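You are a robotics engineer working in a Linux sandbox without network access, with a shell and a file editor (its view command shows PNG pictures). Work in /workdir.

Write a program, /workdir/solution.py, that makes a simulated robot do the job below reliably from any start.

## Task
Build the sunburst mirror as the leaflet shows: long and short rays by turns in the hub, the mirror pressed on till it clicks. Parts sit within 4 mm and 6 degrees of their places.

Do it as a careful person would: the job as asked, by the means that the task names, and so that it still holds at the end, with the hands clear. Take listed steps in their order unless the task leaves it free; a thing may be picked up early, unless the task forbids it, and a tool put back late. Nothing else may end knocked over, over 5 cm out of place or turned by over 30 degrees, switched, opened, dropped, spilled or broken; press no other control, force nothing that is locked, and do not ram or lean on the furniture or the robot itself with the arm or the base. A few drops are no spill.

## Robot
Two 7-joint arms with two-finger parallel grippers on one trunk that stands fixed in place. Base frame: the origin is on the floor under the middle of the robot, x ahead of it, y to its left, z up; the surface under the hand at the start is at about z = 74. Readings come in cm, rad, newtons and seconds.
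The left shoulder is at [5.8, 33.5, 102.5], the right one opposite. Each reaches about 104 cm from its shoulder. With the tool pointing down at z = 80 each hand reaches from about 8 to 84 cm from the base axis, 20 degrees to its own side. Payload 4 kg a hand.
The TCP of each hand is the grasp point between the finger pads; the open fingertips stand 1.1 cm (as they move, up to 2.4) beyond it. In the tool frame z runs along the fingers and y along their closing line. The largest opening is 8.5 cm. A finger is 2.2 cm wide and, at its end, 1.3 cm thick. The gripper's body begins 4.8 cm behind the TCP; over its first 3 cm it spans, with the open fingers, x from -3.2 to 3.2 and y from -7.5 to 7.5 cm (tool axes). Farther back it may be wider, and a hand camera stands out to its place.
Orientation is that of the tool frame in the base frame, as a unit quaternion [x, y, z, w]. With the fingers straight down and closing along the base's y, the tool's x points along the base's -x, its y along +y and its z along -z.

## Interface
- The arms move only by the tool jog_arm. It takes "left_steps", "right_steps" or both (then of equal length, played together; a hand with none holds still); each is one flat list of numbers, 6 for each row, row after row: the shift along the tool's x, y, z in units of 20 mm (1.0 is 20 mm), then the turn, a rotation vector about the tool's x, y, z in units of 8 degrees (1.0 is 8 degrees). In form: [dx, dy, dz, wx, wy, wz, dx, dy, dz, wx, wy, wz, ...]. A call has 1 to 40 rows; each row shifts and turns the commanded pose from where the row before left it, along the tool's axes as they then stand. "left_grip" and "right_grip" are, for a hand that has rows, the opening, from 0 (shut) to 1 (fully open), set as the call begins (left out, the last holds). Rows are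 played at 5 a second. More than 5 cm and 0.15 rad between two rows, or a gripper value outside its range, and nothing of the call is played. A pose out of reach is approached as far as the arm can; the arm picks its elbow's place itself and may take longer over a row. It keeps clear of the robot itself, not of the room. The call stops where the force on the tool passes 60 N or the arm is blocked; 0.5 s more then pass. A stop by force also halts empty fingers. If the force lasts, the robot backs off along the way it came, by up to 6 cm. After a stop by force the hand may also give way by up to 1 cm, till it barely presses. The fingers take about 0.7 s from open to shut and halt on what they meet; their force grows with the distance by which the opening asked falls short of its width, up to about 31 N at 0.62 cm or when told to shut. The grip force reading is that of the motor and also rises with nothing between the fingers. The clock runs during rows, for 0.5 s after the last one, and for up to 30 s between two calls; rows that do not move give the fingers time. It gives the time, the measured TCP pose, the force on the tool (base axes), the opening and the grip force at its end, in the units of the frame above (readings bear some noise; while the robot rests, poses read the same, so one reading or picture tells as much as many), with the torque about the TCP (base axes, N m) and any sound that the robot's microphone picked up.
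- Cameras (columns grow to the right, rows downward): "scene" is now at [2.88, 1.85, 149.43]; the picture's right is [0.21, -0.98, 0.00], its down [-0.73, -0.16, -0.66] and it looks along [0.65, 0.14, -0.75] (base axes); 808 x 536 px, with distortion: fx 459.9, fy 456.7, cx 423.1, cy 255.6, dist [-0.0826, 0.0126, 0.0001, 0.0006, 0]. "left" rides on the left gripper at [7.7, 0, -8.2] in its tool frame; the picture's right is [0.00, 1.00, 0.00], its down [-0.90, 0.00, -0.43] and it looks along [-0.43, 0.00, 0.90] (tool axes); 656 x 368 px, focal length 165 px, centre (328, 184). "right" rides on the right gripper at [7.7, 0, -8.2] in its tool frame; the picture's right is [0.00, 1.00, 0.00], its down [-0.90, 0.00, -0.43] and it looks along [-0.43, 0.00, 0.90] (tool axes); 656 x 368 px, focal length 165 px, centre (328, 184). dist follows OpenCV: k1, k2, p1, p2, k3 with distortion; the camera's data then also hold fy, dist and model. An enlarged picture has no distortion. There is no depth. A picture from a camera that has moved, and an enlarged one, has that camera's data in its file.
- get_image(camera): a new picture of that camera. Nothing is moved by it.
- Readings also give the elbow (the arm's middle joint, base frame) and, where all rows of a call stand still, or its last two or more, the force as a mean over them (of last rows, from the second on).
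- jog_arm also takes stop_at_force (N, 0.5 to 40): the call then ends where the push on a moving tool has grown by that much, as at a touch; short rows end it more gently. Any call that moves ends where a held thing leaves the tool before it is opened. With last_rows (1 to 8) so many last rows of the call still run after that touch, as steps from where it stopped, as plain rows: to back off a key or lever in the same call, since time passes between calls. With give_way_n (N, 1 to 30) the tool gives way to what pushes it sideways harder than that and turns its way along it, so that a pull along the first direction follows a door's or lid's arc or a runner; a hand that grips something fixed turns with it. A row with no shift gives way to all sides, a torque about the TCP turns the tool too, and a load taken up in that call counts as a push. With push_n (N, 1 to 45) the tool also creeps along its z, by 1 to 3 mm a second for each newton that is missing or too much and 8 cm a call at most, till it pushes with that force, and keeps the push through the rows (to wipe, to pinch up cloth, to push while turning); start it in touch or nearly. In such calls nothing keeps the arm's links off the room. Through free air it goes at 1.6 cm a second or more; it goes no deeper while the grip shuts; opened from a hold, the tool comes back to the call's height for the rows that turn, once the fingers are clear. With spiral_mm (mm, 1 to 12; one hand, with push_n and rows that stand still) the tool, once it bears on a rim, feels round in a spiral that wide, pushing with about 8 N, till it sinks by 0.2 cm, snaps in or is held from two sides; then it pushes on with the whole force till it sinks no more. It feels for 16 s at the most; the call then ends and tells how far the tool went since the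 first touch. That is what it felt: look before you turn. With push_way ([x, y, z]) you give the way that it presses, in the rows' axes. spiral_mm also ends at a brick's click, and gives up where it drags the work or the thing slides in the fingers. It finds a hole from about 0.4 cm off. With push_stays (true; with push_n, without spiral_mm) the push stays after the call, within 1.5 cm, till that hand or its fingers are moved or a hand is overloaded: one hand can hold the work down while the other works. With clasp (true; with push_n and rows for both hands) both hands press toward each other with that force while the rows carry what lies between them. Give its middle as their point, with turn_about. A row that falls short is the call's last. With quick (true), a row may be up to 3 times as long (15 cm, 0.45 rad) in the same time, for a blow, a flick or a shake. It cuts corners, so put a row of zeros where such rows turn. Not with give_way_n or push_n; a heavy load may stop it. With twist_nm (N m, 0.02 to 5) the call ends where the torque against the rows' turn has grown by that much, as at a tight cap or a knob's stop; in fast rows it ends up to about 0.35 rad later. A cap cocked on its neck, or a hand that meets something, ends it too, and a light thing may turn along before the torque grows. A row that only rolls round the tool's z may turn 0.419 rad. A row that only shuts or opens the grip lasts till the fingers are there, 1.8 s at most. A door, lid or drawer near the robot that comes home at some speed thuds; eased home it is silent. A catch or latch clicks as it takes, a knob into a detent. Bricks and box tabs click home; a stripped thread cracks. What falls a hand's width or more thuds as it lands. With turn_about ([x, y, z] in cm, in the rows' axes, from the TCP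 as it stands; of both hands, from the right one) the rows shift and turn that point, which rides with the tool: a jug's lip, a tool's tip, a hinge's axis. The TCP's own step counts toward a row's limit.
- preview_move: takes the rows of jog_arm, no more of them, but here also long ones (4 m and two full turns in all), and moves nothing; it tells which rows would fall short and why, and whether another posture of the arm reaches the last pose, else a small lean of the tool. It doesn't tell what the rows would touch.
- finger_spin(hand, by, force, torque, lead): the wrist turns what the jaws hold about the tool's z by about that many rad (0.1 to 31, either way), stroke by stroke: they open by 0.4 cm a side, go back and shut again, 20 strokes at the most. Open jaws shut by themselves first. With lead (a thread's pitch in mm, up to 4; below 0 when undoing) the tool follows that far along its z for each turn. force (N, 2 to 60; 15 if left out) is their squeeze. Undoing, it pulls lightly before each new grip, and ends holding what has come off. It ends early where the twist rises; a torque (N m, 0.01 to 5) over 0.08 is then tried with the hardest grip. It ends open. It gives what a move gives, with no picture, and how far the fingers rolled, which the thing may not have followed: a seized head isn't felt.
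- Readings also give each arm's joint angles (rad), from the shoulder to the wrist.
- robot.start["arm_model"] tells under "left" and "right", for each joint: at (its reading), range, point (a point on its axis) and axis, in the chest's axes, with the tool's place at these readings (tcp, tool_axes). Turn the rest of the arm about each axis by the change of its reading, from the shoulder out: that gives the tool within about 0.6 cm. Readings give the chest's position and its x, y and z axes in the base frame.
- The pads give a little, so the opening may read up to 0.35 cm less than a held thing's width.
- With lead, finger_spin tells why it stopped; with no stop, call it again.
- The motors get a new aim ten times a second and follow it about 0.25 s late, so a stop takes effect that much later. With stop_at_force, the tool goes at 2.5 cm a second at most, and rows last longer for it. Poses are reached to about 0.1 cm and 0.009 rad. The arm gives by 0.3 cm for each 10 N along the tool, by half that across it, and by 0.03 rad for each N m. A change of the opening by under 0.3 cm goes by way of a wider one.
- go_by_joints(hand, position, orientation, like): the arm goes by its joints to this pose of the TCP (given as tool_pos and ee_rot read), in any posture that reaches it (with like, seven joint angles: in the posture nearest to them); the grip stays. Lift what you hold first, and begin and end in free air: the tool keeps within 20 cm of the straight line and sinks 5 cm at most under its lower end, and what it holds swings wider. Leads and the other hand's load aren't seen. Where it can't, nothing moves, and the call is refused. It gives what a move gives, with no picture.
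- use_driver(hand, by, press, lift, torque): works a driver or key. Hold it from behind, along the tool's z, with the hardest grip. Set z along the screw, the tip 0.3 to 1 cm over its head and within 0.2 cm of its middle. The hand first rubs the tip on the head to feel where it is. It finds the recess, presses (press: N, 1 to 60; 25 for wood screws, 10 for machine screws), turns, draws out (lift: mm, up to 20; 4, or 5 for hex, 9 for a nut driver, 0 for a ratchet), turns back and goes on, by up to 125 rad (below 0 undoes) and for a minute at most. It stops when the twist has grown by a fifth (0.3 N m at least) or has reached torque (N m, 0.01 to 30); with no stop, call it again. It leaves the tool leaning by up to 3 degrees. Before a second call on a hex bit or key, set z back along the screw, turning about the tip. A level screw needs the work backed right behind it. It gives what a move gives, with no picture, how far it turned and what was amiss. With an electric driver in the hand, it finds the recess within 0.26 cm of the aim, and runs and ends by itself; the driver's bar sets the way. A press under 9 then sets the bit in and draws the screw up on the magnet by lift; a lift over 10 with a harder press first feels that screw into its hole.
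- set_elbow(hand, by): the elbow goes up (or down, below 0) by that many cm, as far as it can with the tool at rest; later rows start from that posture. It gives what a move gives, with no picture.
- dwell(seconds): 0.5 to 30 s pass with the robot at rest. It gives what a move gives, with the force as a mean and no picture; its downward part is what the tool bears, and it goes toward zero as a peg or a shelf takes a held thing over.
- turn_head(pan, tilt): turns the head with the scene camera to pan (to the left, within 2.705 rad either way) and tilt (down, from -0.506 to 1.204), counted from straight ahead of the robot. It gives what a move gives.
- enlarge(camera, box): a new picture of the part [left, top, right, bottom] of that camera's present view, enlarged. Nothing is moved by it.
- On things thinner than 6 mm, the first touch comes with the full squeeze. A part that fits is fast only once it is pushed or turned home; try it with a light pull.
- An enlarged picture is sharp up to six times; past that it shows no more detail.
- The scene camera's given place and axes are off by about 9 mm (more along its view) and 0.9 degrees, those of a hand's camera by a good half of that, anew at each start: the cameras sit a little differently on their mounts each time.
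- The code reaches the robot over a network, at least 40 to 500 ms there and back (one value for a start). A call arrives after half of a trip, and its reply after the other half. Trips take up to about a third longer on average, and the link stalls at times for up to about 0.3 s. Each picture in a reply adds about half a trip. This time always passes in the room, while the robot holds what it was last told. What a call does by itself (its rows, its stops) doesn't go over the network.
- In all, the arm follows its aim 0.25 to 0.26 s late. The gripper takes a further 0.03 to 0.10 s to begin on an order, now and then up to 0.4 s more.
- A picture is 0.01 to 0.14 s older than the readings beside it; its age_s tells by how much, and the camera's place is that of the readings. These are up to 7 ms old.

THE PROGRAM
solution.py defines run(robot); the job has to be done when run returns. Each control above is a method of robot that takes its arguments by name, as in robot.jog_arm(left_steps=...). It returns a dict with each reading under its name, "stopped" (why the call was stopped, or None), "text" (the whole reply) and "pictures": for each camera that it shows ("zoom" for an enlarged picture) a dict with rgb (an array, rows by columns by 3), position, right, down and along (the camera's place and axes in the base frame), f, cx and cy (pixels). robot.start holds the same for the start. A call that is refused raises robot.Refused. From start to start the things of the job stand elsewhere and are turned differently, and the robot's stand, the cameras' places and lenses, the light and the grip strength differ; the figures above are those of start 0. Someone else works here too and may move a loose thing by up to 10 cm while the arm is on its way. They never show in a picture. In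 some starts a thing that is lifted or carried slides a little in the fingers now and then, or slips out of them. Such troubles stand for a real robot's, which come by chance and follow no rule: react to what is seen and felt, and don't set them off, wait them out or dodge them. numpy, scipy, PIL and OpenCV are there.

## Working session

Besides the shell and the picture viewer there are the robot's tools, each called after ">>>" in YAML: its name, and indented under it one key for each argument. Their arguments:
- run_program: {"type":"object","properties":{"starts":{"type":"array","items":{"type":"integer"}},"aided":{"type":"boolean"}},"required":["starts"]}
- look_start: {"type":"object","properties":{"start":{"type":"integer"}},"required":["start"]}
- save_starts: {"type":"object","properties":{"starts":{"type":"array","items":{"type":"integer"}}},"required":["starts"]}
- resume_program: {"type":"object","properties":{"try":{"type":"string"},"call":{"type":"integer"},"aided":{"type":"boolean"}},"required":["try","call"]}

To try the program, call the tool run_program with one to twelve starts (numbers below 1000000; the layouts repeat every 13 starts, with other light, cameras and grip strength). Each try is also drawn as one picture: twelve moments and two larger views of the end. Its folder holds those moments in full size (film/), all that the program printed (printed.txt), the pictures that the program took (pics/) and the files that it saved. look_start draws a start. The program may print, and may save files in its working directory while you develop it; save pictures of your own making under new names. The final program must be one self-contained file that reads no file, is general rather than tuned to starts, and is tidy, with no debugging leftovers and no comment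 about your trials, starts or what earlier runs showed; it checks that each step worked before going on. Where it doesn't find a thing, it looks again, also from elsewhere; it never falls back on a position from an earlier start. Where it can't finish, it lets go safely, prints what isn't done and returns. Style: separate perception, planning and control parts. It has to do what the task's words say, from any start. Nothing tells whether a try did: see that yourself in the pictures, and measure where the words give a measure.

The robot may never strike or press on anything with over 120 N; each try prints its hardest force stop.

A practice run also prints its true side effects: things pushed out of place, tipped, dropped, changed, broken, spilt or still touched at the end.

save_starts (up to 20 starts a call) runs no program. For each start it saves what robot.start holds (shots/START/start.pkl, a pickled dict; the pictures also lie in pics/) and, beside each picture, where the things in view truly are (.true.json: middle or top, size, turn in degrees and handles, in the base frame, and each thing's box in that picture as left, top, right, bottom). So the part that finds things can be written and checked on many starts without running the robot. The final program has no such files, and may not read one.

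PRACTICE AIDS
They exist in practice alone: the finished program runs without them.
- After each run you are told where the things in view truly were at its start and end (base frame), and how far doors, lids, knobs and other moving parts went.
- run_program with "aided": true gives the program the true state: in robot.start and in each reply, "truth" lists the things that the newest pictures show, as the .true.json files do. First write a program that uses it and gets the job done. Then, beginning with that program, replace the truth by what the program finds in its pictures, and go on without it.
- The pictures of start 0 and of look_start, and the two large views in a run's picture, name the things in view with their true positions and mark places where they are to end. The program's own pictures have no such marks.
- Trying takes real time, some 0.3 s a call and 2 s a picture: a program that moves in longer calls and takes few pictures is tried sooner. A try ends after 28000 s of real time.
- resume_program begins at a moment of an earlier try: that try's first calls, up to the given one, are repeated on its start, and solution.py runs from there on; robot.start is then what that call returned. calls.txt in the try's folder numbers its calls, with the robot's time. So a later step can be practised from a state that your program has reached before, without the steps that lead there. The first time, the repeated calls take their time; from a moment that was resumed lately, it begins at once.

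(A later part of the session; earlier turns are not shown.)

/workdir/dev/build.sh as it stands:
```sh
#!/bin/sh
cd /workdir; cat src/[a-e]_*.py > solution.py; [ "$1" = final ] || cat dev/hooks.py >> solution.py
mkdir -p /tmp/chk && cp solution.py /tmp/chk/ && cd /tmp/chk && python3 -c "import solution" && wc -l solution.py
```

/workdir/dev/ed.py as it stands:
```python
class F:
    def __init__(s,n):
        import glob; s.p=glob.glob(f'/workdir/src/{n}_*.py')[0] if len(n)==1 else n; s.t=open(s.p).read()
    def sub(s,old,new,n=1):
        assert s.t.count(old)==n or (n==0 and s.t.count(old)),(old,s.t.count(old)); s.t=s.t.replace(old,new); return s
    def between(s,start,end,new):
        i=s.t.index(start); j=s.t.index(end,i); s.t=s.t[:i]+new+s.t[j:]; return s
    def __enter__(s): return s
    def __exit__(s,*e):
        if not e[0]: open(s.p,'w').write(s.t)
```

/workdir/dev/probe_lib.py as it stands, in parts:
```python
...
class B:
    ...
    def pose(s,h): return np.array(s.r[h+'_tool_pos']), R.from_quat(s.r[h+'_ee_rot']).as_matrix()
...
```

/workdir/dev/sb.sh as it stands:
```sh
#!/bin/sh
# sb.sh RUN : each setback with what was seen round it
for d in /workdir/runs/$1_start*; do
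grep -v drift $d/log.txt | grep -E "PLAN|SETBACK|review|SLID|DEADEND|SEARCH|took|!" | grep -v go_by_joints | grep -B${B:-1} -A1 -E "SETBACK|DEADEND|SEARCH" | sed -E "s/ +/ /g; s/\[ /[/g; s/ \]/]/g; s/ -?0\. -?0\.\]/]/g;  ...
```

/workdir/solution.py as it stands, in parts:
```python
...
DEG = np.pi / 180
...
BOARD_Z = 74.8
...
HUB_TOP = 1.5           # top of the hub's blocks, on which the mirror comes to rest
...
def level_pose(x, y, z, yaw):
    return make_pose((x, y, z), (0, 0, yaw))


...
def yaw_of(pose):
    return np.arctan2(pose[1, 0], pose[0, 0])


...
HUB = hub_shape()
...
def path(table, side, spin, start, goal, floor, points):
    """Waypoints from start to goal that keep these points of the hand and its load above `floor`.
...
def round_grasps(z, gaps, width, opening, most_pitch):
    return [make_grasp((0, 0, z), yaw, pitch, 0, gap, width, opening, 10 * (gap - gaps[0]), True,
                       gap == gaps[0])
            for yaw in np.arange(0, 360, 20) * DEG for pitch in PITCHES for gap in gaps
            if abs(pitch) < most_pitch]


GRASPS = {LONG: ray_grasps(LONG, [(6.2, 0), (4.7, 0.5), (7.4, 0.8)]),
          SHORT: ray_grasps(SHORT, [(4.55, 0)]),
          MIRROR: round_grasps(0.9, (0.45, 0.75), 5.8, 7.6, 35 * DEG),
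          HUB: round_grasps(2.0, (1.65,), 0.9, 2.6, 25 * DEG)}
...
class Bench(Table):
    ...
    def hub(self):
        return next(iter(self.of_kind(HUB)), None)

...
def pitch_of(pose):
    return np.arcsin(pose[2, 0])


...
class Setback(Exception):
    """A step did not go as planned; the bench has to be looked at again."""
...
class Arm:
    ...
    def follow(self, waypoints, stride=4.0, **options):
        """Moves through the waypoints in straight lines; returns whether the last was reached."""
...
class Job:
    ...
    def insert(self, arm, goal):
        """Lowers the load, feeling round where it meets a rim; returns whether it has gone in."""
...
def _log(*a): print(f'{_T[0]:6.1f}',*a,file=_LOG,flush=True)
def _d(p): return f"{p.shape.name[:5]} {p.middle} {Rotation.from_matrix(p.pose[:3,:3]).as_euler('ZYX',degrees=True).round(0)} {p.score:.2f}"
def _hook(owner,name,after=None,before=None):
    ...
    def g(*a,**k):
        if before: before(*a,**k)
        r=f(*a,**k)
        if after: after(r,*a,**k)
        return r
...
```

>>> run_program:
  starts: [223,224,225,226,227,228,229]

```text
start 223: the program ran to its end; ended at 462 s after 253 calls; force stops 0; side effects: none; picture: runs/030_start223/film.png
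truly, at the start (base frame, cm): sunburst hub middle [68.6, -3.2, 75.9], turned 103.0 degrees; long ray middle [57.0, 16.7, 75.8], turned -173.0 degrees; short ray middle [55.9, -20.6, 75.8], turned -96.0 degrees; long ray middle [65.9, 24.2, 75.8], turned 86.0 degrees; short ray middle [62.0, -21.5, 75.8], turned -68.0 degrees; long ray middle [72.5, 28.7, 75.8], turned -115.0 degrees; short ray middle [73.7, -22.3, 75.8], turned -67.0 degrees; long ray middle [80.1, 15.4, 75.8], turned -120.0 degrees; short ray middle [82.4, -24.5, 75.8], turned -169.0 degrees; round mirror middle [63.3, -36.9, 75.2], turned -38.0 degrees; sunburst mirror project board middle [69.5, -0.5, 74.4], turned -90.0 degrees
truly, at the end (base frame, cm): sunburst hub middle [76.0, -3.6, 75.9], turned 101.0 degrees; long ray middle [57.0, 16.7, 75.8], turned -172.0 degrees; short ray middle [55.9, -20.6, 75.8], turned -96.0 degrees; long ray middle [65.9, 24.2, 75.8], turned 86.0 degrees; short ray middle [62.0, -21.5, 75.8], turned -68.0 degrees; long ray middle [72.5, 28.7, 75.8], turned -114.0 degrees; short ray middle [73.7, -22.3, 75.8], turned -67.0 degrees; long ray middle [80.1, 15.4, 75.8], turned -120.0 degrees; short ray middle [82.4, -24.5, 75.8], turned -169.0 degrees; round mirror middle [63.3, -36.9, 75.2], turned -38.0 degrees
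Setback: the hub is not where it was seen.
Setback: the fingers did not close on the hub.
Setback: the fingers did not close on the hub.
Setback: the fingers did not close on the hub.
Setback: the fingers did not close on the hub.
Setback: the fingers did not close on the hub.
Setback: the fingers did not close on the hub.
Setback: the fingers did not close on the hub.
Setback: the fingers did not close on the hub.
Setback: the fingers did not close on the hub.
Setback: the fingers did not close on the hub.
Setback: the fingers did not close on the hub.
Not done: 4 x long ray not seated; 4 x short ray not seated; 1 x mirror not seated; the mirror has not clicked.

start 224: the program ran to its end; ended at 714 s after 379 calls; force stops 0; side effects: none; picture: runs/030_start224/film.png
truly, at the start (base frame, cm): sunburst hub middle [61.6, 6.9, 75.9], turned -129.0 degrees; long ray middle [53.3, 28.8, 75.6], turned -113.0 degrees; short ray middle [54.0, -10.4, 75.7], turned -141.0 degrees; long ray middle [65.7, 36.5, 75.8], turned 76.0 degrees; short ray middle [57.2, -19.7, 75.8], turned 57.0 degrees; long ray middle [70.3, 21.5, 75.8], turned 152.0 degrees; short ray middle [73.9, -11.1, 75.8], turned 107.0 degrees; long ray middle [80.0, 29.1, 75.8], turned 88.0 degrees; short ray middle [79.9, -7.5, 75.8], turned 75.0 degrees; round mirror middle [66.7, -21.7, 75.6], turned 120.0 degrees; sunburst mirror project board middle [69.5, 4.5, 74.4], turned -90.0 degrees
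truly, at the end (base frame, cm): sunburst hub middle [65.5, 6.8, 75.9], turned -143.0 degrees; long ray middle [59.4, 2.2, 75.8], turned -143.0 degrees; short ray middle [66.3, 12.7, 75.8], turned 82.0 degrees; long ray middle [71.6, 11.4, 75.8], turned 37.0 degrees; short ray middle [59.7, 7.7, 75.8], turned 172.0 degrees; long ray middle [60.9, 12.8, 75.8], turned 127.0 degrees; short ray middle [64.7, 1.0, 75.8], turned -98.0 degrees; long ray middle [70.0, 0.8, 75.8], turned -53.0 degrees; short ray middle [71.3, 6.0, 75.8], turned -8.0 degrees; round mirror middle [65.5, 6.8, 77.1], turned 119.0 degrees
Setback: the long ray has moved.
Done: the mirror has clicked and all parts sit within 0.9 mm and 0.5 degrees of their places.

start 225: the program ran to its end; ended at 823 s after 395 calls; force stops 0; side effects: none; picture: runs/030_start225/film.png
truly, at the start (base frame, cm): sunburst hub middle [63.4, 9.3, 75.9], turned -176.0 degrees; long ray middle [57.0, 41.6, 75.8], turned 103.0 degrees; short ray middle [54.0, -7.1, 75.8], turned 89.0 degrees; long ray middle [59.9, 29.0, 75.8], turned -46.0 degrees; short ray middle [61.3, -0.9, 75.8], turned 152.0 degrees; long ray middle [68.9, 40.0, 75.8], turned -19.0 degrees; short ray middle [72.1, -9.0, 75.8], turned -87.0 degrees; long ray middle [75.4, 24.1, 75.8], turned -169.0 degrees; short ray middle [79.8, -10.6, 75.8], turned -17.0 degrees; round mirror middle [59.9, -14.3, 75.6], turned -88.0 degrees; sunburst mirror project board middle [68.2, 10.0, 74.4], turned -89.0 degrees
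truly, at the end (base frame, cm): sunburst hub middle [63.4, 9.3, 75.9], turned -177.0 degrees; long ray middle [63.9, 1.8, 75.8], turned -86.0 degrees; short ray middle [67.2, 13.7, 75.8], turned 49.0 degrees; long ray middle [62.9, 16.9, 75.8], turned 94.0 degrees; short ray middle [59.5, 5.0, 75.8], turned -132.0 degrees; long ray middle [70.9, 9.8, 75.8], turned 3.0 degrees; short ray middle [67.7, 5.5, 75.8], turned -41.0 degrees; long ray middle [55.8, 8.9, 75.8], turned -177.0 degrees; short ray middle [59.0, 13.2, 75.8], turned 138.0 degrees; round mirror middle [63.4, 9.3, 77.1], turned -86.0 degrees
Setback: the long ray slipped out of the left hand.
Setback: the short ray has moved.
Done: the mirror has clicked and all parts sit within 1.4 mm and 0.6 degrees of their places.

start 226: the program ran to its end; ended at 764 s after 360 calls; force stops 0; side effects: none; picture: runs/030_start226/film.png
truly, at the start (base frame, cm): sunburst hub middle [66.4, 15.1, 75.9], turned -134.0 degrees; long ray middle [54.8, 44.0, 75.8], turned -146.0 degrees; short ray middle [54.3, -4.6, 75.8], turned -167.0 degrees; long ray middle [64.9, 29.5, 75.8], turned -149.0 degrees; short ray middle [63.3, -8.2, 75.8], turned 82.0 degrees; long ray middle [65.6, 42.3, 75.8], turned -63.0 degrees; short ray middle [71.4, 0.4, 75.8], turned -114.0 degrees; long ray middle [77.8, 27.3, 75.8], turned 97.0 degrees; short ray middle [80.9, 7.3, 75.8], turned -46.0 degrees; round mirror middle [74.8, -16.2, 75.3], turned 49.0 degrees; sunburst mirror project board middle [69.5, 19.5, 74.4], turned -90.0 degrees
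truly, at the end (base frame, cm): sunburst hub middle [66.4, 15.1, 75.9], turned -133.0 degrees; long ray middle [61.2, 9.7, 75.8], turned -134.0 degrees; short ray middle [66.7, 9.3, 75.8], turned -88.0 degrees; long ray middle [61.0, 20.3, 75.8], turned 136.0 degrees; short ray middle [60.5, 14.9, 75.8], turned -178.0 degrees; long ray middle [71.7, 20.6, 75.8], turned 46.0 degrees; short ray middle [66.3, 21.0, 75.8], turned 91.0 degrees; long ray middle [71.9, 9.9, 75.8], turned -44.0 degrees; short ray middle [72.3, 15.3, 75.8], turned 2.0 degrees; round mirror middle [66.4, 15.1, 77.1], turned 42.0 degrees
Setback: the short ray has moved.
Done: the mirror has clicked and all parts sit within 1.6 mm and 1.2 degrees of their places.

start 227: the program ran to its end; ended at 646 s after 381 calls; force stops 0; side effects: none; picture: runs/030_start227/film.png
truly, at the start (base frame, cm): sunburst hub middle [64.8, 11.3, 75.9], turned -180.0 degrees; long ray middle [55.0, 40.3, 75.8], turned -54.0 degrees; short ray middle [56.7, -9.2, 75.8], turned -133.0 degrees; long ray middle [61.3, 21.4, 75.8], turned 17.0 degrees; short ray middle [68.0, -5.5, 75.8], turned -4.0 degrees; long ray middle [74.1, 33.9, 75.8], turned -35.0 degrees; short ray middle [73.2, -17.5, 75.8], turned 63.0 degrees; long ray middle [80.3, 21.9, 75.8], turned -158.0 degrees; short ray middle [80.0, -9.6, 75.8], turned -92.0 degrees; round mirror middle [62.9, -22.6, 75.6], turned -145.0 degrees; sunburst mirror project board middle [69.5, 9.5, 74.4], turned -90.0 degrees
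truly, at the end (base frame, cm): sunburst hub middle [64.8, 11.3, 75.9], turned 180.0 degrees; long ray middle [59.4, 5.9, 75.8], turned -135.0 degrees; short ray middle [64.8, 5.4, 75.8], turned -90.0 degrees; long ray middle [70.2, 16.6, 75.8], turned 44.0 degrees; short ray middle [64.9, 17.1, 75.8], turned 89.0 degrees; long ray middle [59.5, 16.7, 75.8], turned 135.0 degrees; short ray middle [58.9, 11.3, 75.8], turned 180.0 degrees; long ray middle [70.1, 5.9, 75.8], turned -45.0 degrees; short ray middle [70.7, 11.3, 75.8], turned 0.0 degrees; round mirror middle [64.8, 11.3, 77.1], turned -141.0 degrees
Done: the mirror has clicked and all parts sit within 1.4 mm and 1.1 degrees of their places.

start 228: the program ran to its end; ended at 650 s after 375 calls; force stops 0; side effects: none; picture: runs/030_start228/film.png
truly, at the start (base frame, cm): sunburst hub middle [66.1, 10.2, 75.9], turned 101.0 degrees; long ray middle [58.6, 26.5, 75.8], turned -109.0 degrees; short ray middle [52.9, -16.2, 75.8], turned -97.0 degrees; long ray middle [66.9, 36.8, 75.8], turned 83.0 degrees; short ray middle [58.3, -4.4, 75.8], turned -5.0 degrees; long ray middle [71.4, 24.6, 75.8], turned -172.0 degrees; short ray middle [69.0, -5.1, 75.8], turned 134.0 degrees; long ray middle [77.4, 33.1, 75.8], turned -32.0 degrees; short ray middle [81.1, -12.9, 75.8], turned -174.0 degrees; round mirror middle [63.5, -19.7, 75.6], turned -119.0 degrees; sunburst mirror project board middle [69.0, 11.9, 74.4], turned -93.0 degrees
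truly, at the end (base frame, cm): sunburst hub middle [66.1, 10.2, 75.9], turned 101.0 degrees; long ray middle [61.9, 3.9, 75.8], turned -124.0 degrees; short ray middle [67.2, 4.4, 75.8], turned -79.0 degrees; long ray middle [70.3, 16.5, 75.8], turned 56.0 degrees; short ray middle [60.3, 9.1, 75.8], turned -169.0 degrees; long ray middle [59.7, 14.4, 75.8], turned 146.0 degrees; short ray middle [64.9, 15.9, 75.8], turned 101.0 degrees; long ray middle [72.4, 6.0, 75.8], turned -34.0 degrees; short ray middle [71.8, 11.4, 75.8], turned 11.0 degrees; round mirror middle [66.1, 10.2, 77.1], turned 33.0 degrees
Done: the mirror has clicked and all parts sit within 2.2 mm and 1.2 degrees of their places.

start 229: the program ran to its end; ended at 820 s after 441 calls; force stops 0; side effects: none; picture: runs/030_start229/film.png
truly, at the start (base frame, cm): sunburst hub middle [66.1, 30.5, 75.9], turned -158.0 degrees; long ray middle [57.2, 44.3, 75.8], turned -89.0 degrees; short ray middle [59.0, 0.4, 75.8], turned -87.0 degrees; long ray middle [62.9, 49.9, 75.8], turned -101.0 degrees; short ray middle [62.4, 7.8, 75.8], turned -6.0 degrees; long ray middle [73.6, 47.5, 75.8], turned -100.0 degrees; short ray middle [71.3, 4.5, 75.8], turned 134.0 degrees; long ray middle [82.6, 54.1, 75.7], turned 128.0 degrees; short ray middle [81.5, 5.6, 75.8], turned -17.0 degrees; round mirror middle [66.6, -3.8, 75.6], turned 87.0 degrees
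truly, at the end (base frame, cm): sunburst hub middle [65.9, 30.4, 75.9], turned -158.0 degrees; long ray middle [63.2, 37.4, 75.8], turned 111.0 degrees; short ray middle [60.6, 32.7, 75.8], turned 156.0 degrees; long ray middle [59.0, 27.6, 75.8], turned -159.0 degrees; short ray middle [68.3, 35.8, 75.8], turned 67.0 degrees; long ray middle [68.8, 23.4, 75.8], turned -67.0 degrees; short ray middle [63.7, 24.9, 75.8], turned -112.0 degrees; long ray middle [73.0, 33.2, 75.8], turned 21.0 degrees; short ray middle [71.4, 28.1, 75.8], turned -23.0 degrees; round mirror middle [65.9, 30.4, 77.1], turned 79.0 degrees
Setback: the long ray slipped out of the left hand.
Setback: the left arm was held up.
Done: the mirror has clicked and all parts sit within 3.3 mm and 1.8 degrees of their places.
```

```bash
cd /workdir && awk '$1>=60' runs/030_start223/log.txt | sed -E 's/ +/ /g; s/\[ /[/g; s/ \]/]/g' | grep -E "PLAN|then|shut|lower|CAL" | grep -v "then same" | cut -c1-175 | head -20; echo; grep -h shut runs/030_start223/log.txt | awk '{printf $3" "}'; echo; for d in runs/*/log.txt; do grep -A7 "PLAN.*hub" $d | grep -E "then|shut" | sed -E 's/ +/ /g; s/.*grasp/grasp/' | cut -c1-70 | tr '\n' ' ' | sed "s|^|${d:5:12} |; s/$/\n/" | grep -v 030_start223; done; grep -B3 "held up" runs/030_start229/log.txt | cut -c1-200
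```

```text
 84.9 CAL long [65.88 24.08 75.5] [86. 0. 0.] 0.72 [0.15 -0.5 0.26] [-0.5 0.37 -0.14]
 125.8 CAL short [55.95 -20.62 75.5] [-96. 0. 0.] 0.73 [-0.03 0.31 -0.45] [-0.18 -0.27 0.16]
 142.8 PLAN v28 right hub [75.44 -3.52 75.8] [11. -0. -0.] 0.87 -> aside [69.44 -3.52 75.8] -4 cost 0.6 grasp [-0.45 -0.16 4.24] x[0.92 0.33 0.21] roll 0.00
 167.3 lower 0.00 () 
 169.4 shut 0.01
 178.4 PLAN v32 right hub [75.56 -3.53 75.8] [11. -0. 0.] 0.88 -> aside [69.56 -3.53 75.8] -4 cost 0.7 grasp [-0.48 0. 4.24] x[0.98 0. 0.21] roll 0.00
 195.4 lower 0.00 () 
 197.6 shut 0.0
 206.3 PLAN v36 left hub [75.59 -3.53 75.8] [11. -0. 0.] 0.88 -> aside [69.59 -3.53 75.8] -4 cost 0.8 grasp [-0.71 0.6 4.3] x[0.71 -0.6 0.37] roll 0.00
 222.7 lower 0.00 () 
 225.0 shut 0.0
 234.3 PLAN v40 right hub [75.6 -3.62 75.8] [11. -0. -0.] 0.86 -> aside [69.6 -3.62 75.8] -4 cost 0.8 grasp [-0.93 0. 4.3] x[0.93 0. 0.37] roll 0.00
 251.5 lower 0.00 () 
 253.6 shut 0.01
 262.1 PLAN v44 right hub [75.63 -3.63 75.8] [11. -0. 0.] 0.89 -> aside [69.63 -3.63 75.8] -4 cost 0.8 grasp [-0.88 -0.32 4.3] x[0.87 0.32 0.37] roll 0.00
 278.9 lower 0.00 () 
 281.0 shut 0.0
 289.3 PLAN v48 right hub [75.68 -3.63 75.8] [11. -0. 0.] 0.88 -> aside [69.68 -3.63 75.8] -4 cost 0.8 grasp [-0.71 -0.6 4.3] x[0.71 0.6 0.37] roll 0.00
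 306.2 lower 0.00 () 
 308.4 shut 0.01

0.01 0.0 0.0 0.01 0.0 0.01 0.02 0.04 0.01 0.02 0.0 
014_start3/l  151.5 then same hub [61.6 6.81 75.8 ] [ 6. -0. 0.] 0.96 
016_start16/  146.2 then same hub [61.64 6.95 75.8 ] [ 6. -0. -0.] 0.94  157.2 shut 1.01 
021_start29/  145.8 then same hub [61.54 6.9 75.8 ] [ 6. 0. -0.] 0.94  155.1 shut 0.99 
022_start42/  141.9 then same hub [61.63 6.92 75.8 ] [ 6. -0. -0.] 0.96  150.8 shut 1.01 
026_start207  638.3 then same hub [69.55 -0.58 75.8 ] [ 1. -0. 0.] 0.82  647.3 shut 1.01 
026_start209 1410.7 then same hub [65.72 15.83 75.8 ] [16. -0. -0.] 0.90 1421.1 shut 0.0 1442.4 then same hub [65.71 15.81 75.8 ] [16. 0. -0.] 0.86 1454.2 shut 1.01 
030_start224  141.9 then same hub [61.55 6.75 75.8 ] [ 6. -0. -0.] 0.91  152.3 shut 1.01 
 519.0    drift left [-0.3   0.14 -0.13] 0.001 at [68.56 36.27 80.96] [61.    0.96 -1.79] [-0.199, 0.984, -0.515, 1.211, 0.73, 1.07, 1.504]
 519.0   held v93 0.88 [ 0.01  0.   -0.  ] [ 0.   -0.    0.22]
 523.4    drift left [-0.02 -0.51  0.07] 0.002 at [68.54 36.22 79.11] [60.75  0.92 -1.77] [-0.182, 1.011, -0.503, 1.208, 0.738, 1.049, 1.487]
 523.4 SETBACK <run_path>.Setback: the left arm was held up
```

```bash
cd /workdir && cat > /tmp/e4.py <<'E'
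import sys; sys.path.insert(0,'/workdir/dev')
from ed import F
with F('c') as f:
    f.sub('''          HUB: round_grasps(2.0, (1.65,), 0.9, 2.6, 25 * DEG)}''','''          # The peg is short: the fingers go down till they touch, with their lower corners beside it.
          HUB: round_grasps(3.3, (HUB_TOP - 0.15,), 0.9, 2.6, 25 * DEG)}''')
with F('d') as f:
    f.sub('''        if not self.follow([goal], **options):
            raise Setback(f"the {self.side} arm was held up")
''','''        for _ in range(2):
            if self.follow([goal], **options):
                return
            if self.reply["stopped"]:
                break
        raise Setback(f"the {self.side} arm was held up")
''')
E
python3 /tmp/e4.py; dev/build.sh; cat >> solution.py <<'E'
_G=GRASPS[HUB]; _N=[0]
def _pick(): GRASPS[HUB]=[g for g in _G if abs(abs(pitch_of(g.approach))/DEG-(22,12,22,12,0)[min(_N[0],4)])<1]
_pick(); _H={}
_bh=better_hub_pose
def better_hub_pose(b):
    if _N[0]==0: return _bh(b)
    if _N[0]>4: raise SystemExit
    if _N[0] not in _H: _H[_N[0]]=level_pose(*b.hub.pose[:2,3]+[(4,-4)[_N[0]%2==0],0],BOARD_Z,yaw_of(b.hub.pose)+(15,-15)[_N[0]%2]*DEG)
    return _H[_N[0]],[]
def _after(r,s,a,g): _log('SLID HUB to',g[:2,3],round(yaw_of(g)/DEG),'now',_d(s.bench.hub)); _N[0]+=1; _pick()
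_hook(Job,'slide_hub',_after)
_r2=run
def run(robot):
    with suppress(SystemExit): _r2(robot)
E
grep -n "turn_head" runs/030_start223/calls.txt | head -3
```

```text
2088 solution.py
3:3 17.4 s turn_head
16:16 48.1 s turn_head
52:52 142.8 s turn_head
```

>>> resume_program:
  try: "030_start223"
  call: 15

```text
start 223: the program ran to its end; ended at 514 s after 281 calls; force stops 0; side effects: none; picture: runs/031_start223/film.png
truly, at the start (base frame, cm): sunburst hub middle [68.6, -3.2, 75.9], turned 103.0 degrees; long ray middle [57.0, 16.7, 75.8], turned -173.0 degrees; short ray middle [55.9, -20.6, 75.8], turned -96.0 degrees; long ray middle [65.9, 24.2, 75.8], turned 86.0 degrees; short ray middle [62.0, -21.5, 75.8], turned -68.0 degrees; long ray middle [72.5, 28.7, 75.8], turned -115.0 degrees; short ray middle [73.7, -22.3, 75.8], turned -67.0 degrees; long ray middle [80.1, 15.4, 75.8], turned -120.0 degrees; short ray middle [82.4, -24.5, 75.8], turned -169.0 degrees; round mirror middle [63.3, -36.9, 75.2], turned -38.0 degrees; sunburst mirror project board middle [69.5, -0.5, 74.4], turned -90.0 degrees
truly, at the end (base frame, cm): sunburst hub middle [73.3, -3.7, 75.9], turned 79.0 degrees; long ray middle [57.0, 16.7, 75.8], turned -172.0 degrees; short ray middle [55.9, -20.6, 75.8], turned -96.0 degrees; long ray middle [65.9, 24.2, 75.8], turned 86.0 degrees; short ray middle [62.0, -21.5, 75.8], turned -68.0 degrees; long ray middle [72.5, 28.7, 75.8], turned -114.0 degrees; short ray middle [73.7, -22.3, 75.8], turned -67.0 degrees; long ray middle [80.1, 15.4, 75.8], turned -120.0 degrees; short ray middle [82.4, -24.5, 75.8], turned -169.0 degrees; round mirror middle [63.3, -36.9, 75.2], turned -38.0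 degrees
Not done: 4 x long ray not seated; 4 x short ray not seated; 1 x mirror not seated; the mirror has not clicked.
```

```bash
cd /workdir && sed -E 's/ +/ /g; s/\[ /[/g; s/ \]/]/g' runs/031_start223/log.txt | grep -E "PLAN|shut|lower|SLID|took|!.*stop" | sed -E 's/cost.* x\[/x[/; s/ -?0\. -?0\.\]/]/g' | cut -c1-135
```

```text
 147.3 PLAN v22 right hub [75.43 -3.59 75.8] [11.] 0.88 -> aside [69.43 -3.59 75.8] -4 x[0.93 0. 0.37] roll 0.00
 169.9 lower 0.00 () 
 172.1 shut 0.99
 172.1 took v24 0.99 hub [75.54 -3.6 75.8] [11.] 0.97 off [0.03 -0.04 -0.11]
 184.2 SLID HUB to [69.57 -3.51] -4 now hub [69.75 -3.55 75.8] [-2.] 0.94
 188.1 PLAN v28 right hub [69.75 -3.55 75.8] [-2.] 0.89 -> aside [73.75 -3.55 75.8] -17 x[0.75 0.63 0.21] roll 0.00
 203.5 lower 0.00 () 
 205.6 shut 1.02
 205.6 took v30 1.02 hub [69.79 -3.59 75.8] [-2.] 0.95 off [0.03 -0.06 -0.11]
 216.9 SLID HUB to [73.75 -3.55] -17 now hub [73.6 -3.54 75.8] [-14.] 0.94
 221.1 PLAN v34 left hub [73.6 -3.54 75.8] [-14.] 0.86 -> aside [69.6 -3.54 75.8] 1 x[0.93 0. 0.37] roll 0.00
 237.2 lower 0.00 () 
 239.3 shut 0.99
 239.3 took v36 0.99 hub [73.54 -3.63 75.8] [-14.] 0.97 off [0.01 -0.1 -0.12]
 250.8 SLID HUB to [69.6 -3.54] 1 now hub [69.57 -3.58 75.8] [-0.] 0.92
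 255.2 PLAN v40 right hub [69.57 -3.58 75.8] [-0.] 0.89 -> aside [73.57 -3.58 75.8] -15 x[0.75 0.63 0.21] roll 0.00
 270.7 lower 0.00 () 
 273.0 shut 0.99
 273.0 took v42 0.99 hub [69.66 -3.44 75.8] [-0.] 0.93 off [0.11 -0.06 -0.05]
 284.7 SLID HUB to [73.57 -3.58] -15 now hub [73.42 -3.68 75.8] [-11.] 0.94
```

```bash
cd /workdir && dev/build.sh
```

```text
2088 solution.py
```

>>> run_program:
  starts: [231,232,233,234,235,236,237]

```text
start 231: the program ran to its end; ended at 761 s after 376 calls; force stops 0; side effects: none; picture: runs/032_start231/film.png
truly, at the start (base frame, cm): sunburst hub middle [67.5, 11.3, 75.9], turned 3.0 degrees; long ray middle [55.9, 34.6, 75.8], turned 29.0 degrees; short ray middle [54.2, -9.8, 75.6], turned 119.0 degrees; long ray middle [66.2, 32.0, 75.8], turned -73.0 degrees; short ray middle [68.5, -14.2, 75.8], turned -95.0 degrees; long ray middle [74.1, 36.6, 75.8], turned -76.0 degrees; short ray middle [73.3, -15.9, 75.8], turned -88.0 degrees; long ray middle [78.5, 23.2, 75.8], turned -89.0 degrees; short ray middle [83.7, -12.3, 75.8], turned -110.0 degrees; round mirror middle [66.6, -25.4, 75.6], turned -64.0 degrees; sunburst mirror project board middle [69.7, 3.1, 74.4], turned -90.0 degrees
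truly, at the end (base frame, cm): sunburst hub middle [67.5, 11.3, 75.9], turned 4.0 degrees; long ray middle [59.9, 10.8, 75.8], turned -176.0 degrees; short ray middle [63.0, 15.1, 75.8], turned 141.0 degrees; long ray middle [67.0, 18.9, 75.8], turned 94.0 degrees; short ray middle [63.6, 6.8, 75.8], turned -131.0 degrees; long ray middle [75.0, 11.8, 75.8], turned 4.0 degrees; short ray middle [71.3, 15.7, 75.8], turned 48.0 degrees; long ray middle [67.9, 3.8, 75.8], turned -87.0 degrees; short ray middle [71.9, 7.4, 75.8], turned -43.0 degrees; round mirror middle [67.5, 11.3, 77.1], turned -54.0 degrees
Done: the mirror has clicked and all parts sit within 1.8 mm and 1.9 degrees of their places.

start 232: the program ran to its end; ended at 703 s after 394 calls; force stops 0; side effects: none; picture: runs/032_start232/film.png
truly, at the start (base frame, cm): sunburst hub middle [72.7, 17.3, 75.9], turned 113.0 degrees; long ray middle [59.4, 21.1, 75.8], turned 96.0 degrees; short ray middle [53.8, -2.2, 75.6], turned 114.0 degrees; long ray middle [65.9, 34.2, 75.8], turned 86.0 degrees; short ray middle [66.3, -11.0, 75.8], turned -163.0 degrees; long ray middle [74.5, 38.7, 75.8], turned -85.0 degrees; short ray middle [68.7, -0.7, 75.8], turned 172.0 degrees; long ray middle [83.1, 23.3, 75.8], turned 80.0 degrees; short ray middle [82.0, -14.1, 75.8], turned 173.0 degrees; round mirror middle [64.2, -20.8, 75.6], turned -41.0 degrees; sunburst mirror project board middle [69.5, 9.5, 74.4], turned -90.0 degrees
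truly, at the end (base frame, cm): sunburst hub middle [72.7, 17.3, 75.9], turned 113.0 degrees; long ray middle [65.7, 20.1, 75.8], turned 158.0 degrees; short ray middle [70.4, 22.7, 75.8], turned 113.0 degrees; long ray middle [69.9, 10.3, 75.8], turned -112.0 degrees; short ray middle [78.1, 19.5, 75.8], turned 23.0 degrees; long ray middle [75.5, 24.4, 75.8], turned 68.0 degrees; short ray middle [67.3, 15.0, 75.8], turned -157.0 degrees; long ray middle [79.7, 14.5, 75.8], turned -22.0 degrees; short ray middle [75.0, 11.9, 75.8], turned -67.0 degrees; round mirror middle [72.7, 17.3, 77.1], turned -50.0 degrees
Done: the mirror has clicked and all parts sit within 1.2 mm and 1.2 degrees of their places.

start 233: the program ran to its end; ended at 753 s after 368 calls; force stops 0; side effects: none; picture: runs/032_start233/film.png
truly, at the start (base frame, cm): sunburst hub middle [69.5, -0.5, 75.9], turned -90.0 degrees; long ray middle [59.1, 27.5, 75.8], turned 79.0 degrees; short ray middle [61.1, -23.4, 75.8], turned -2.0 degrees; long ray middle [66.8, 12.2, 75.8], turned 5.0 degrees; short ray middle [64.3, -15.6, 75.8], turned 96.0 degrees; long ray middle [73.0, 24.2, 75.8], turned 92.0 degrees; short ray middle [72.8, -13.9, 75.8], turned -99.0 degrees; long ray middle [80.0, 27.3, 75.8], turned -89.0 degrees; short ray middle [76.5, -26.3, 75.8], turned 112.0 degrees; round mirror middle [65.0, -34.1, 75.6], turned 46.0 degrees; sunburst mirror project board middle [69.5, -0.5, 74.4], turned -90.0 degrees
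truly, at the end (base frame, cm): sunburst hub middle [69.5, -0.5, 75.9], turned -90.0 degrees; long ray middle [61.9, -0.6, 75.8], turned 180.0 degrees; short ray middle [73.7, 3.6, 75.8], turned 45.0 degrees; long ray middle [69.5, 7.1, 75.8], turned 90.0 degrees; short ray middle [65.3, -4.7, 75.8], turned -135.0 degrees; long ray middle [77.1, -0.5, 75.8], turned 0.0 degrees; short ray middle [65.4, 3.6, 75.8], turned 135.0 degrees; long ray middle [69.6, -8.1, 75.8], turned -90.0 degrees; short ray middle [73.7, -4.7, 75.8], turned -45.0 degrees; round mirror middle [69.5, -0.5, 77.1], turned 53.0 degrees
Done: the mirror has clicked and all parts sit within 1.2 mm and 0.9 degrees of their places.

start 234: the program ran to its end; ended at 845 s after 411 calls; force stops 0; side effects: none; picture: runs/032_start234/film.png
truly, at the start (base frame, cm): sunburst hub middle [66.3, 11.9, 75.9], turned -18.0 degrees; long ray middle [53.5, 27.1, 75.6], turned 117.0 degrees; short ray middle [56.1, 2.7, 75.8], turned -82.0 degrees; long ray middle [64.9, 32.9, 75.8], turned 105.0 degrees; short ray middle [65.8, -0.8, 75.8], turned 29.0 degrees; long ray middle [72.9, 27.7, 75.8], turned -112.0 degrees; short ray middle [73.5, -10.5, 75.8], turned -105.0 degrees; long ray middle [82.4, 43.3, 75.8], turned -77.0 degrees; short ray middle [82.2, -3.0, 75.8], turned 139.0 degrees; round mirror middle [62.9, -14.5, 75.6], turned -165.0 degrees; sunburst mirror project board middle [69.5, 14.5, 74.4], turned -90.0 degrees
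truly, at the end (base frame, cm): sunburst hub middle [70.2, 8.4, 75.9], turned -17.0 degrees; long ray middle [72.3, 15.6, 75.8], turned 74.0 degrees; short ray middle [65.0, 5.7, 75.8], turned -152.0 degrees; long ray middle [62.9, 10.5, 75.8], turned 164.0 degrees; short ray middle [67.4, 13.6, 75.8], turned 119.0 degrees; long ray middle [77.5, 6.2, 75.8], turned -16.0 degrees; short ray middle [73.0, 3.2, 75.8], turned -62.0 degrees; long ray middle [68.0, 1.1, 75.8], turned -106.0 degrees; short ray middle [75.4, 11.1, 75.8], turned 28.0 degrees; round mirror middle [70.2, 8.4, 77.1], turned -163.0 degrees
Setback: the hub is not where it was seen.
Done: the mirror has clicked and all parts sit within 1.4 mm and 1.3 degrees of their places.

start 235: the program ran to its end; ended at 722 s after 436 calls; force stops 0; side effects: none; picture: runs/032_start235/film.png
truly, at the start (base frame, cm): sunburst hub middle [65.7, 16.1, 75.9], turned 149.0 degrees; long ray middle [50.0, 27.7, 75.0], turned -76.0 degrees; short ray middle [53.0, -1.5, 75.0], turned 99.0 degrees; long ray middle [60.0, 35.7, 75.8], turned 100.0 degrees; short ray middle [61.3, -8.3, 75.8], turned 146.0 degrees; long ray middle [73.0, 34.2, 75.8], turned 92.0 degrees; short ray middle [74.0, -11.9, 75.8], turned 92.0 degrees; long ray middle [79.5, 21.3, 75.8], turned -87.0 degrees; short ray middle [78.4, -0.3, 75.8], turned 1.0 degrees; round mirror middle [59.8, -16.9, 75.6], turned 110.0 degrees; sunburst mirror project board middle [69.5, 9.5, 74.4], turned -90.0 degrees
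truly, at the end (base frame, cm): sunburst hub middle [67.1, 10.7, 75.9], turned 136.0 degrees; long ray middle [61.6, 16.0, 75.8], turned 136.0 degrees; short ray middle [67.0, 16.6, 75.8], turned 91.0 degrees; long ray middle [61.8, 5.3, 75.8], turned -135.0 degrees; short ray middle [61.2, 10.6, 75.8], turned -179.0 degrees; long ray middle [72.3, 16.2, 75.8], turned 47.0 degrees; short ray middle [72.9, 10.8, 75.8], turned 1.0 degrees; long ray middle [72.5, 5.5, 75.8], turned -44.0 degrees; short ray middle [67.1, 4.8, 75.8], turned -90.0 degrees; round mirror middle [67.1, 10.7, 77.1], turned 109.0 degrees
Setback: the hub is not where it was seen.
Setback: the short ray cannot be seated as it lies in the fingers.
Setback: the short ray slipped out of the left hand.
Done: the mirror has clicked and all parts sit within 2.2 mm and 0.8 degrees of their places.

start 236: the program ran to its end; ended at 656 s after 384 calls; force stops 0; side effects: none; picture: runs/032_start236/film.png
truly, at the start (base frame, cm): sunburst hub middle [68.6, -3.2, 75.9], turned 103.0 degrees; long ray middle [57.0, 16.7, 75.8], turned -173.0 degrees; short ray middle [55.9, -20.6, 75.8], turned -96.0 degrees; long ray middle [66.0, 24.2, 75.8], turned 86.0 degrees; short ray middle [61.9, -21.6, 75.8], turned -68.0 degrees; long ray middle [72.6, 28.7, 75.8], turned -115.0 degrees; short ray middle [73.7, -22.3, 75.8], turned -67.0 degrees; long ray middle [80.1, 15.4, 75.8], turned -120.0 degrees; short ray middle [82.4, -24.6, 75.8], turned -169.0 degrees; round mirror middle [63.3, -36.9, 75.2], turned -38.0 degrees; sunburst mirror project board middle [69.5, -0.5, 74.4], turned -90.0 degrees
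truly, at the end (base frame, cm): sunburst hub middle [68.6, -3.3, 75.9], turned 103.0 degrees; long ray middle [61.2, -5.0, 75.8], turned -167.0 degrees; short ray middle [65.5, -8.3, 75.8], turned -123.0 degrees; long ray middle [76.0, -1.5, 75.8], turned 14.0 degrees; short ray middle [63.7, -0.2, 75.8], turned 148.0 degrees; long ray middle [66.8, 4.1, 75.8], turned 104.0 degrees; short ray middle [71.7, 1.7, 75.8], turned 58.0 degrees; long ray middle [70.4, -10.6, 75.8], turned -77.0 degrees; short ray middle [73.6, -6.3, 75.8], turned -32.0 degrees; round mirror middle [68.6, -3.3, 77.1], turned -39.0 degrees
Setback: the short ray has moved.
Done: the mirror has clicked and all parts sit within 1.5 mm and 1.0 degrees of their places.

start 237: the program ran to its end; ended at 720 s after 411 calls; force stops 0; side effects: none; picture: runs/032_start237/film.png
truly, at the start (base frame, cm): sunburst hub middle [61.6, 6.9, 75.9], turned -129.0 degrees; long ray middle [53.3, 28.8, 75.6], turned -113.0 degrees; short ray middle [54.0, -10.4, 75.7], turned -141.0 degrees; long ray middle [65.7, 36.5, 75.8], turned 76.0 degrees; short ray middle [57.2, -19.7, 75.8], turned 57.0 degrees; long ray middle [70.3, 21.5, 75.8], turned 152.0 degrees; short ray middle [73.9, -11.1, 75.8], turned 107.0 degrees; long ray middle [80.0, 29.1, 75.8], turned 88.0 degrees; short ray middle [79.9, -7.5, 75.8], turned 75.0 degrees; round mirror middle [66.7, -21.7, 75.6], turned 120.0 degrees; sunburst mirror project board middle [69.5, 4.5, 74.4], turned -90.0 degrees
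truly, at the end (base frame, cm): sunburst hub middle [64.8, -0.2, 75.9], turned -127.0 degrees; long ray middle [60.2, -6.3, 75.8], turned -127.0 degrees; short ray middle [64.0, 5.6, 75.8], turned 99.0 degrees; long ray middle [69.3, 5.9, 75.8], turned 53.0 degrees; short ray middle [65.6, -6.0, 75.8], turned -82.0 degrees; long ray middle [58.7, 4.3, 75.8], turned 144.0 degrees; short ray middle [59.0, -1.1, 75.8], turned -171.0 degrees; long ray middle [70.8, -4.8, 75.8], turned -38.0 degrees; short ray middle [70.6, 0.7, 75.8], turned 8.0 degrees; round mirror middle [64.8, -0.2, 77.1], turned 116.0 degrees
Setback: the hub is not where it was seen.
Done: the mirror has clicked and all parts sit within 2.4 mm and 1.5 degrees of their places.
```

```bash
cd /workdir && W=130 dev/sb.sh 032 | grep -A0 -B1 "SETBACK" | grep -v "^--" | cut -c1-130 | head -14; grep -A9 "PLAN.*hub" runs/032_start237/log.txt | grep -E "PLAN|lower|shut|took" | sed -E 's/ +/ /g' | cut -c1-150
```

```text
234 43.6 SETBACK the hub is not where it was seen
234 100.4 review [10] +long [72.98 27.63 75.5] [-113.] 0.83; +short [56.05 2.59 75.5] [-82.] 0.97; +short [65.78 -0.87 75.5] [28.]
235 37.3 SETBACK the hub is not where it was seen
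235 461.8 held v94 0.84 SLID [0.82 -0.01 2.17] [0.01 23.21 -0.19]
235 461.8 SETBACK the short ray cannot be seated as it lies in the fingers
235 609.3 ! jog_arm left ['stopped in row 7 (left hand): the held thing left the tool; the commanded pose is now the measured one'
235 609.3 SETBACK the short ray slipped out of the left hand
236 533.0 PLAN v106 right short [68.44 -24.5 75.5] [120.] 0.97 -> seat [73.6 -6.29 75.5] -32 cost 0.8 grasp [4.25 0. 2.85] roll 0.
236 541.4 SETBACK the short ray has moved
236 545.2 review [108, 109] +short [59. -21.83 75.5] [108.] 0.93
237 36.7 SETBACK the hub is not where it was seen
```

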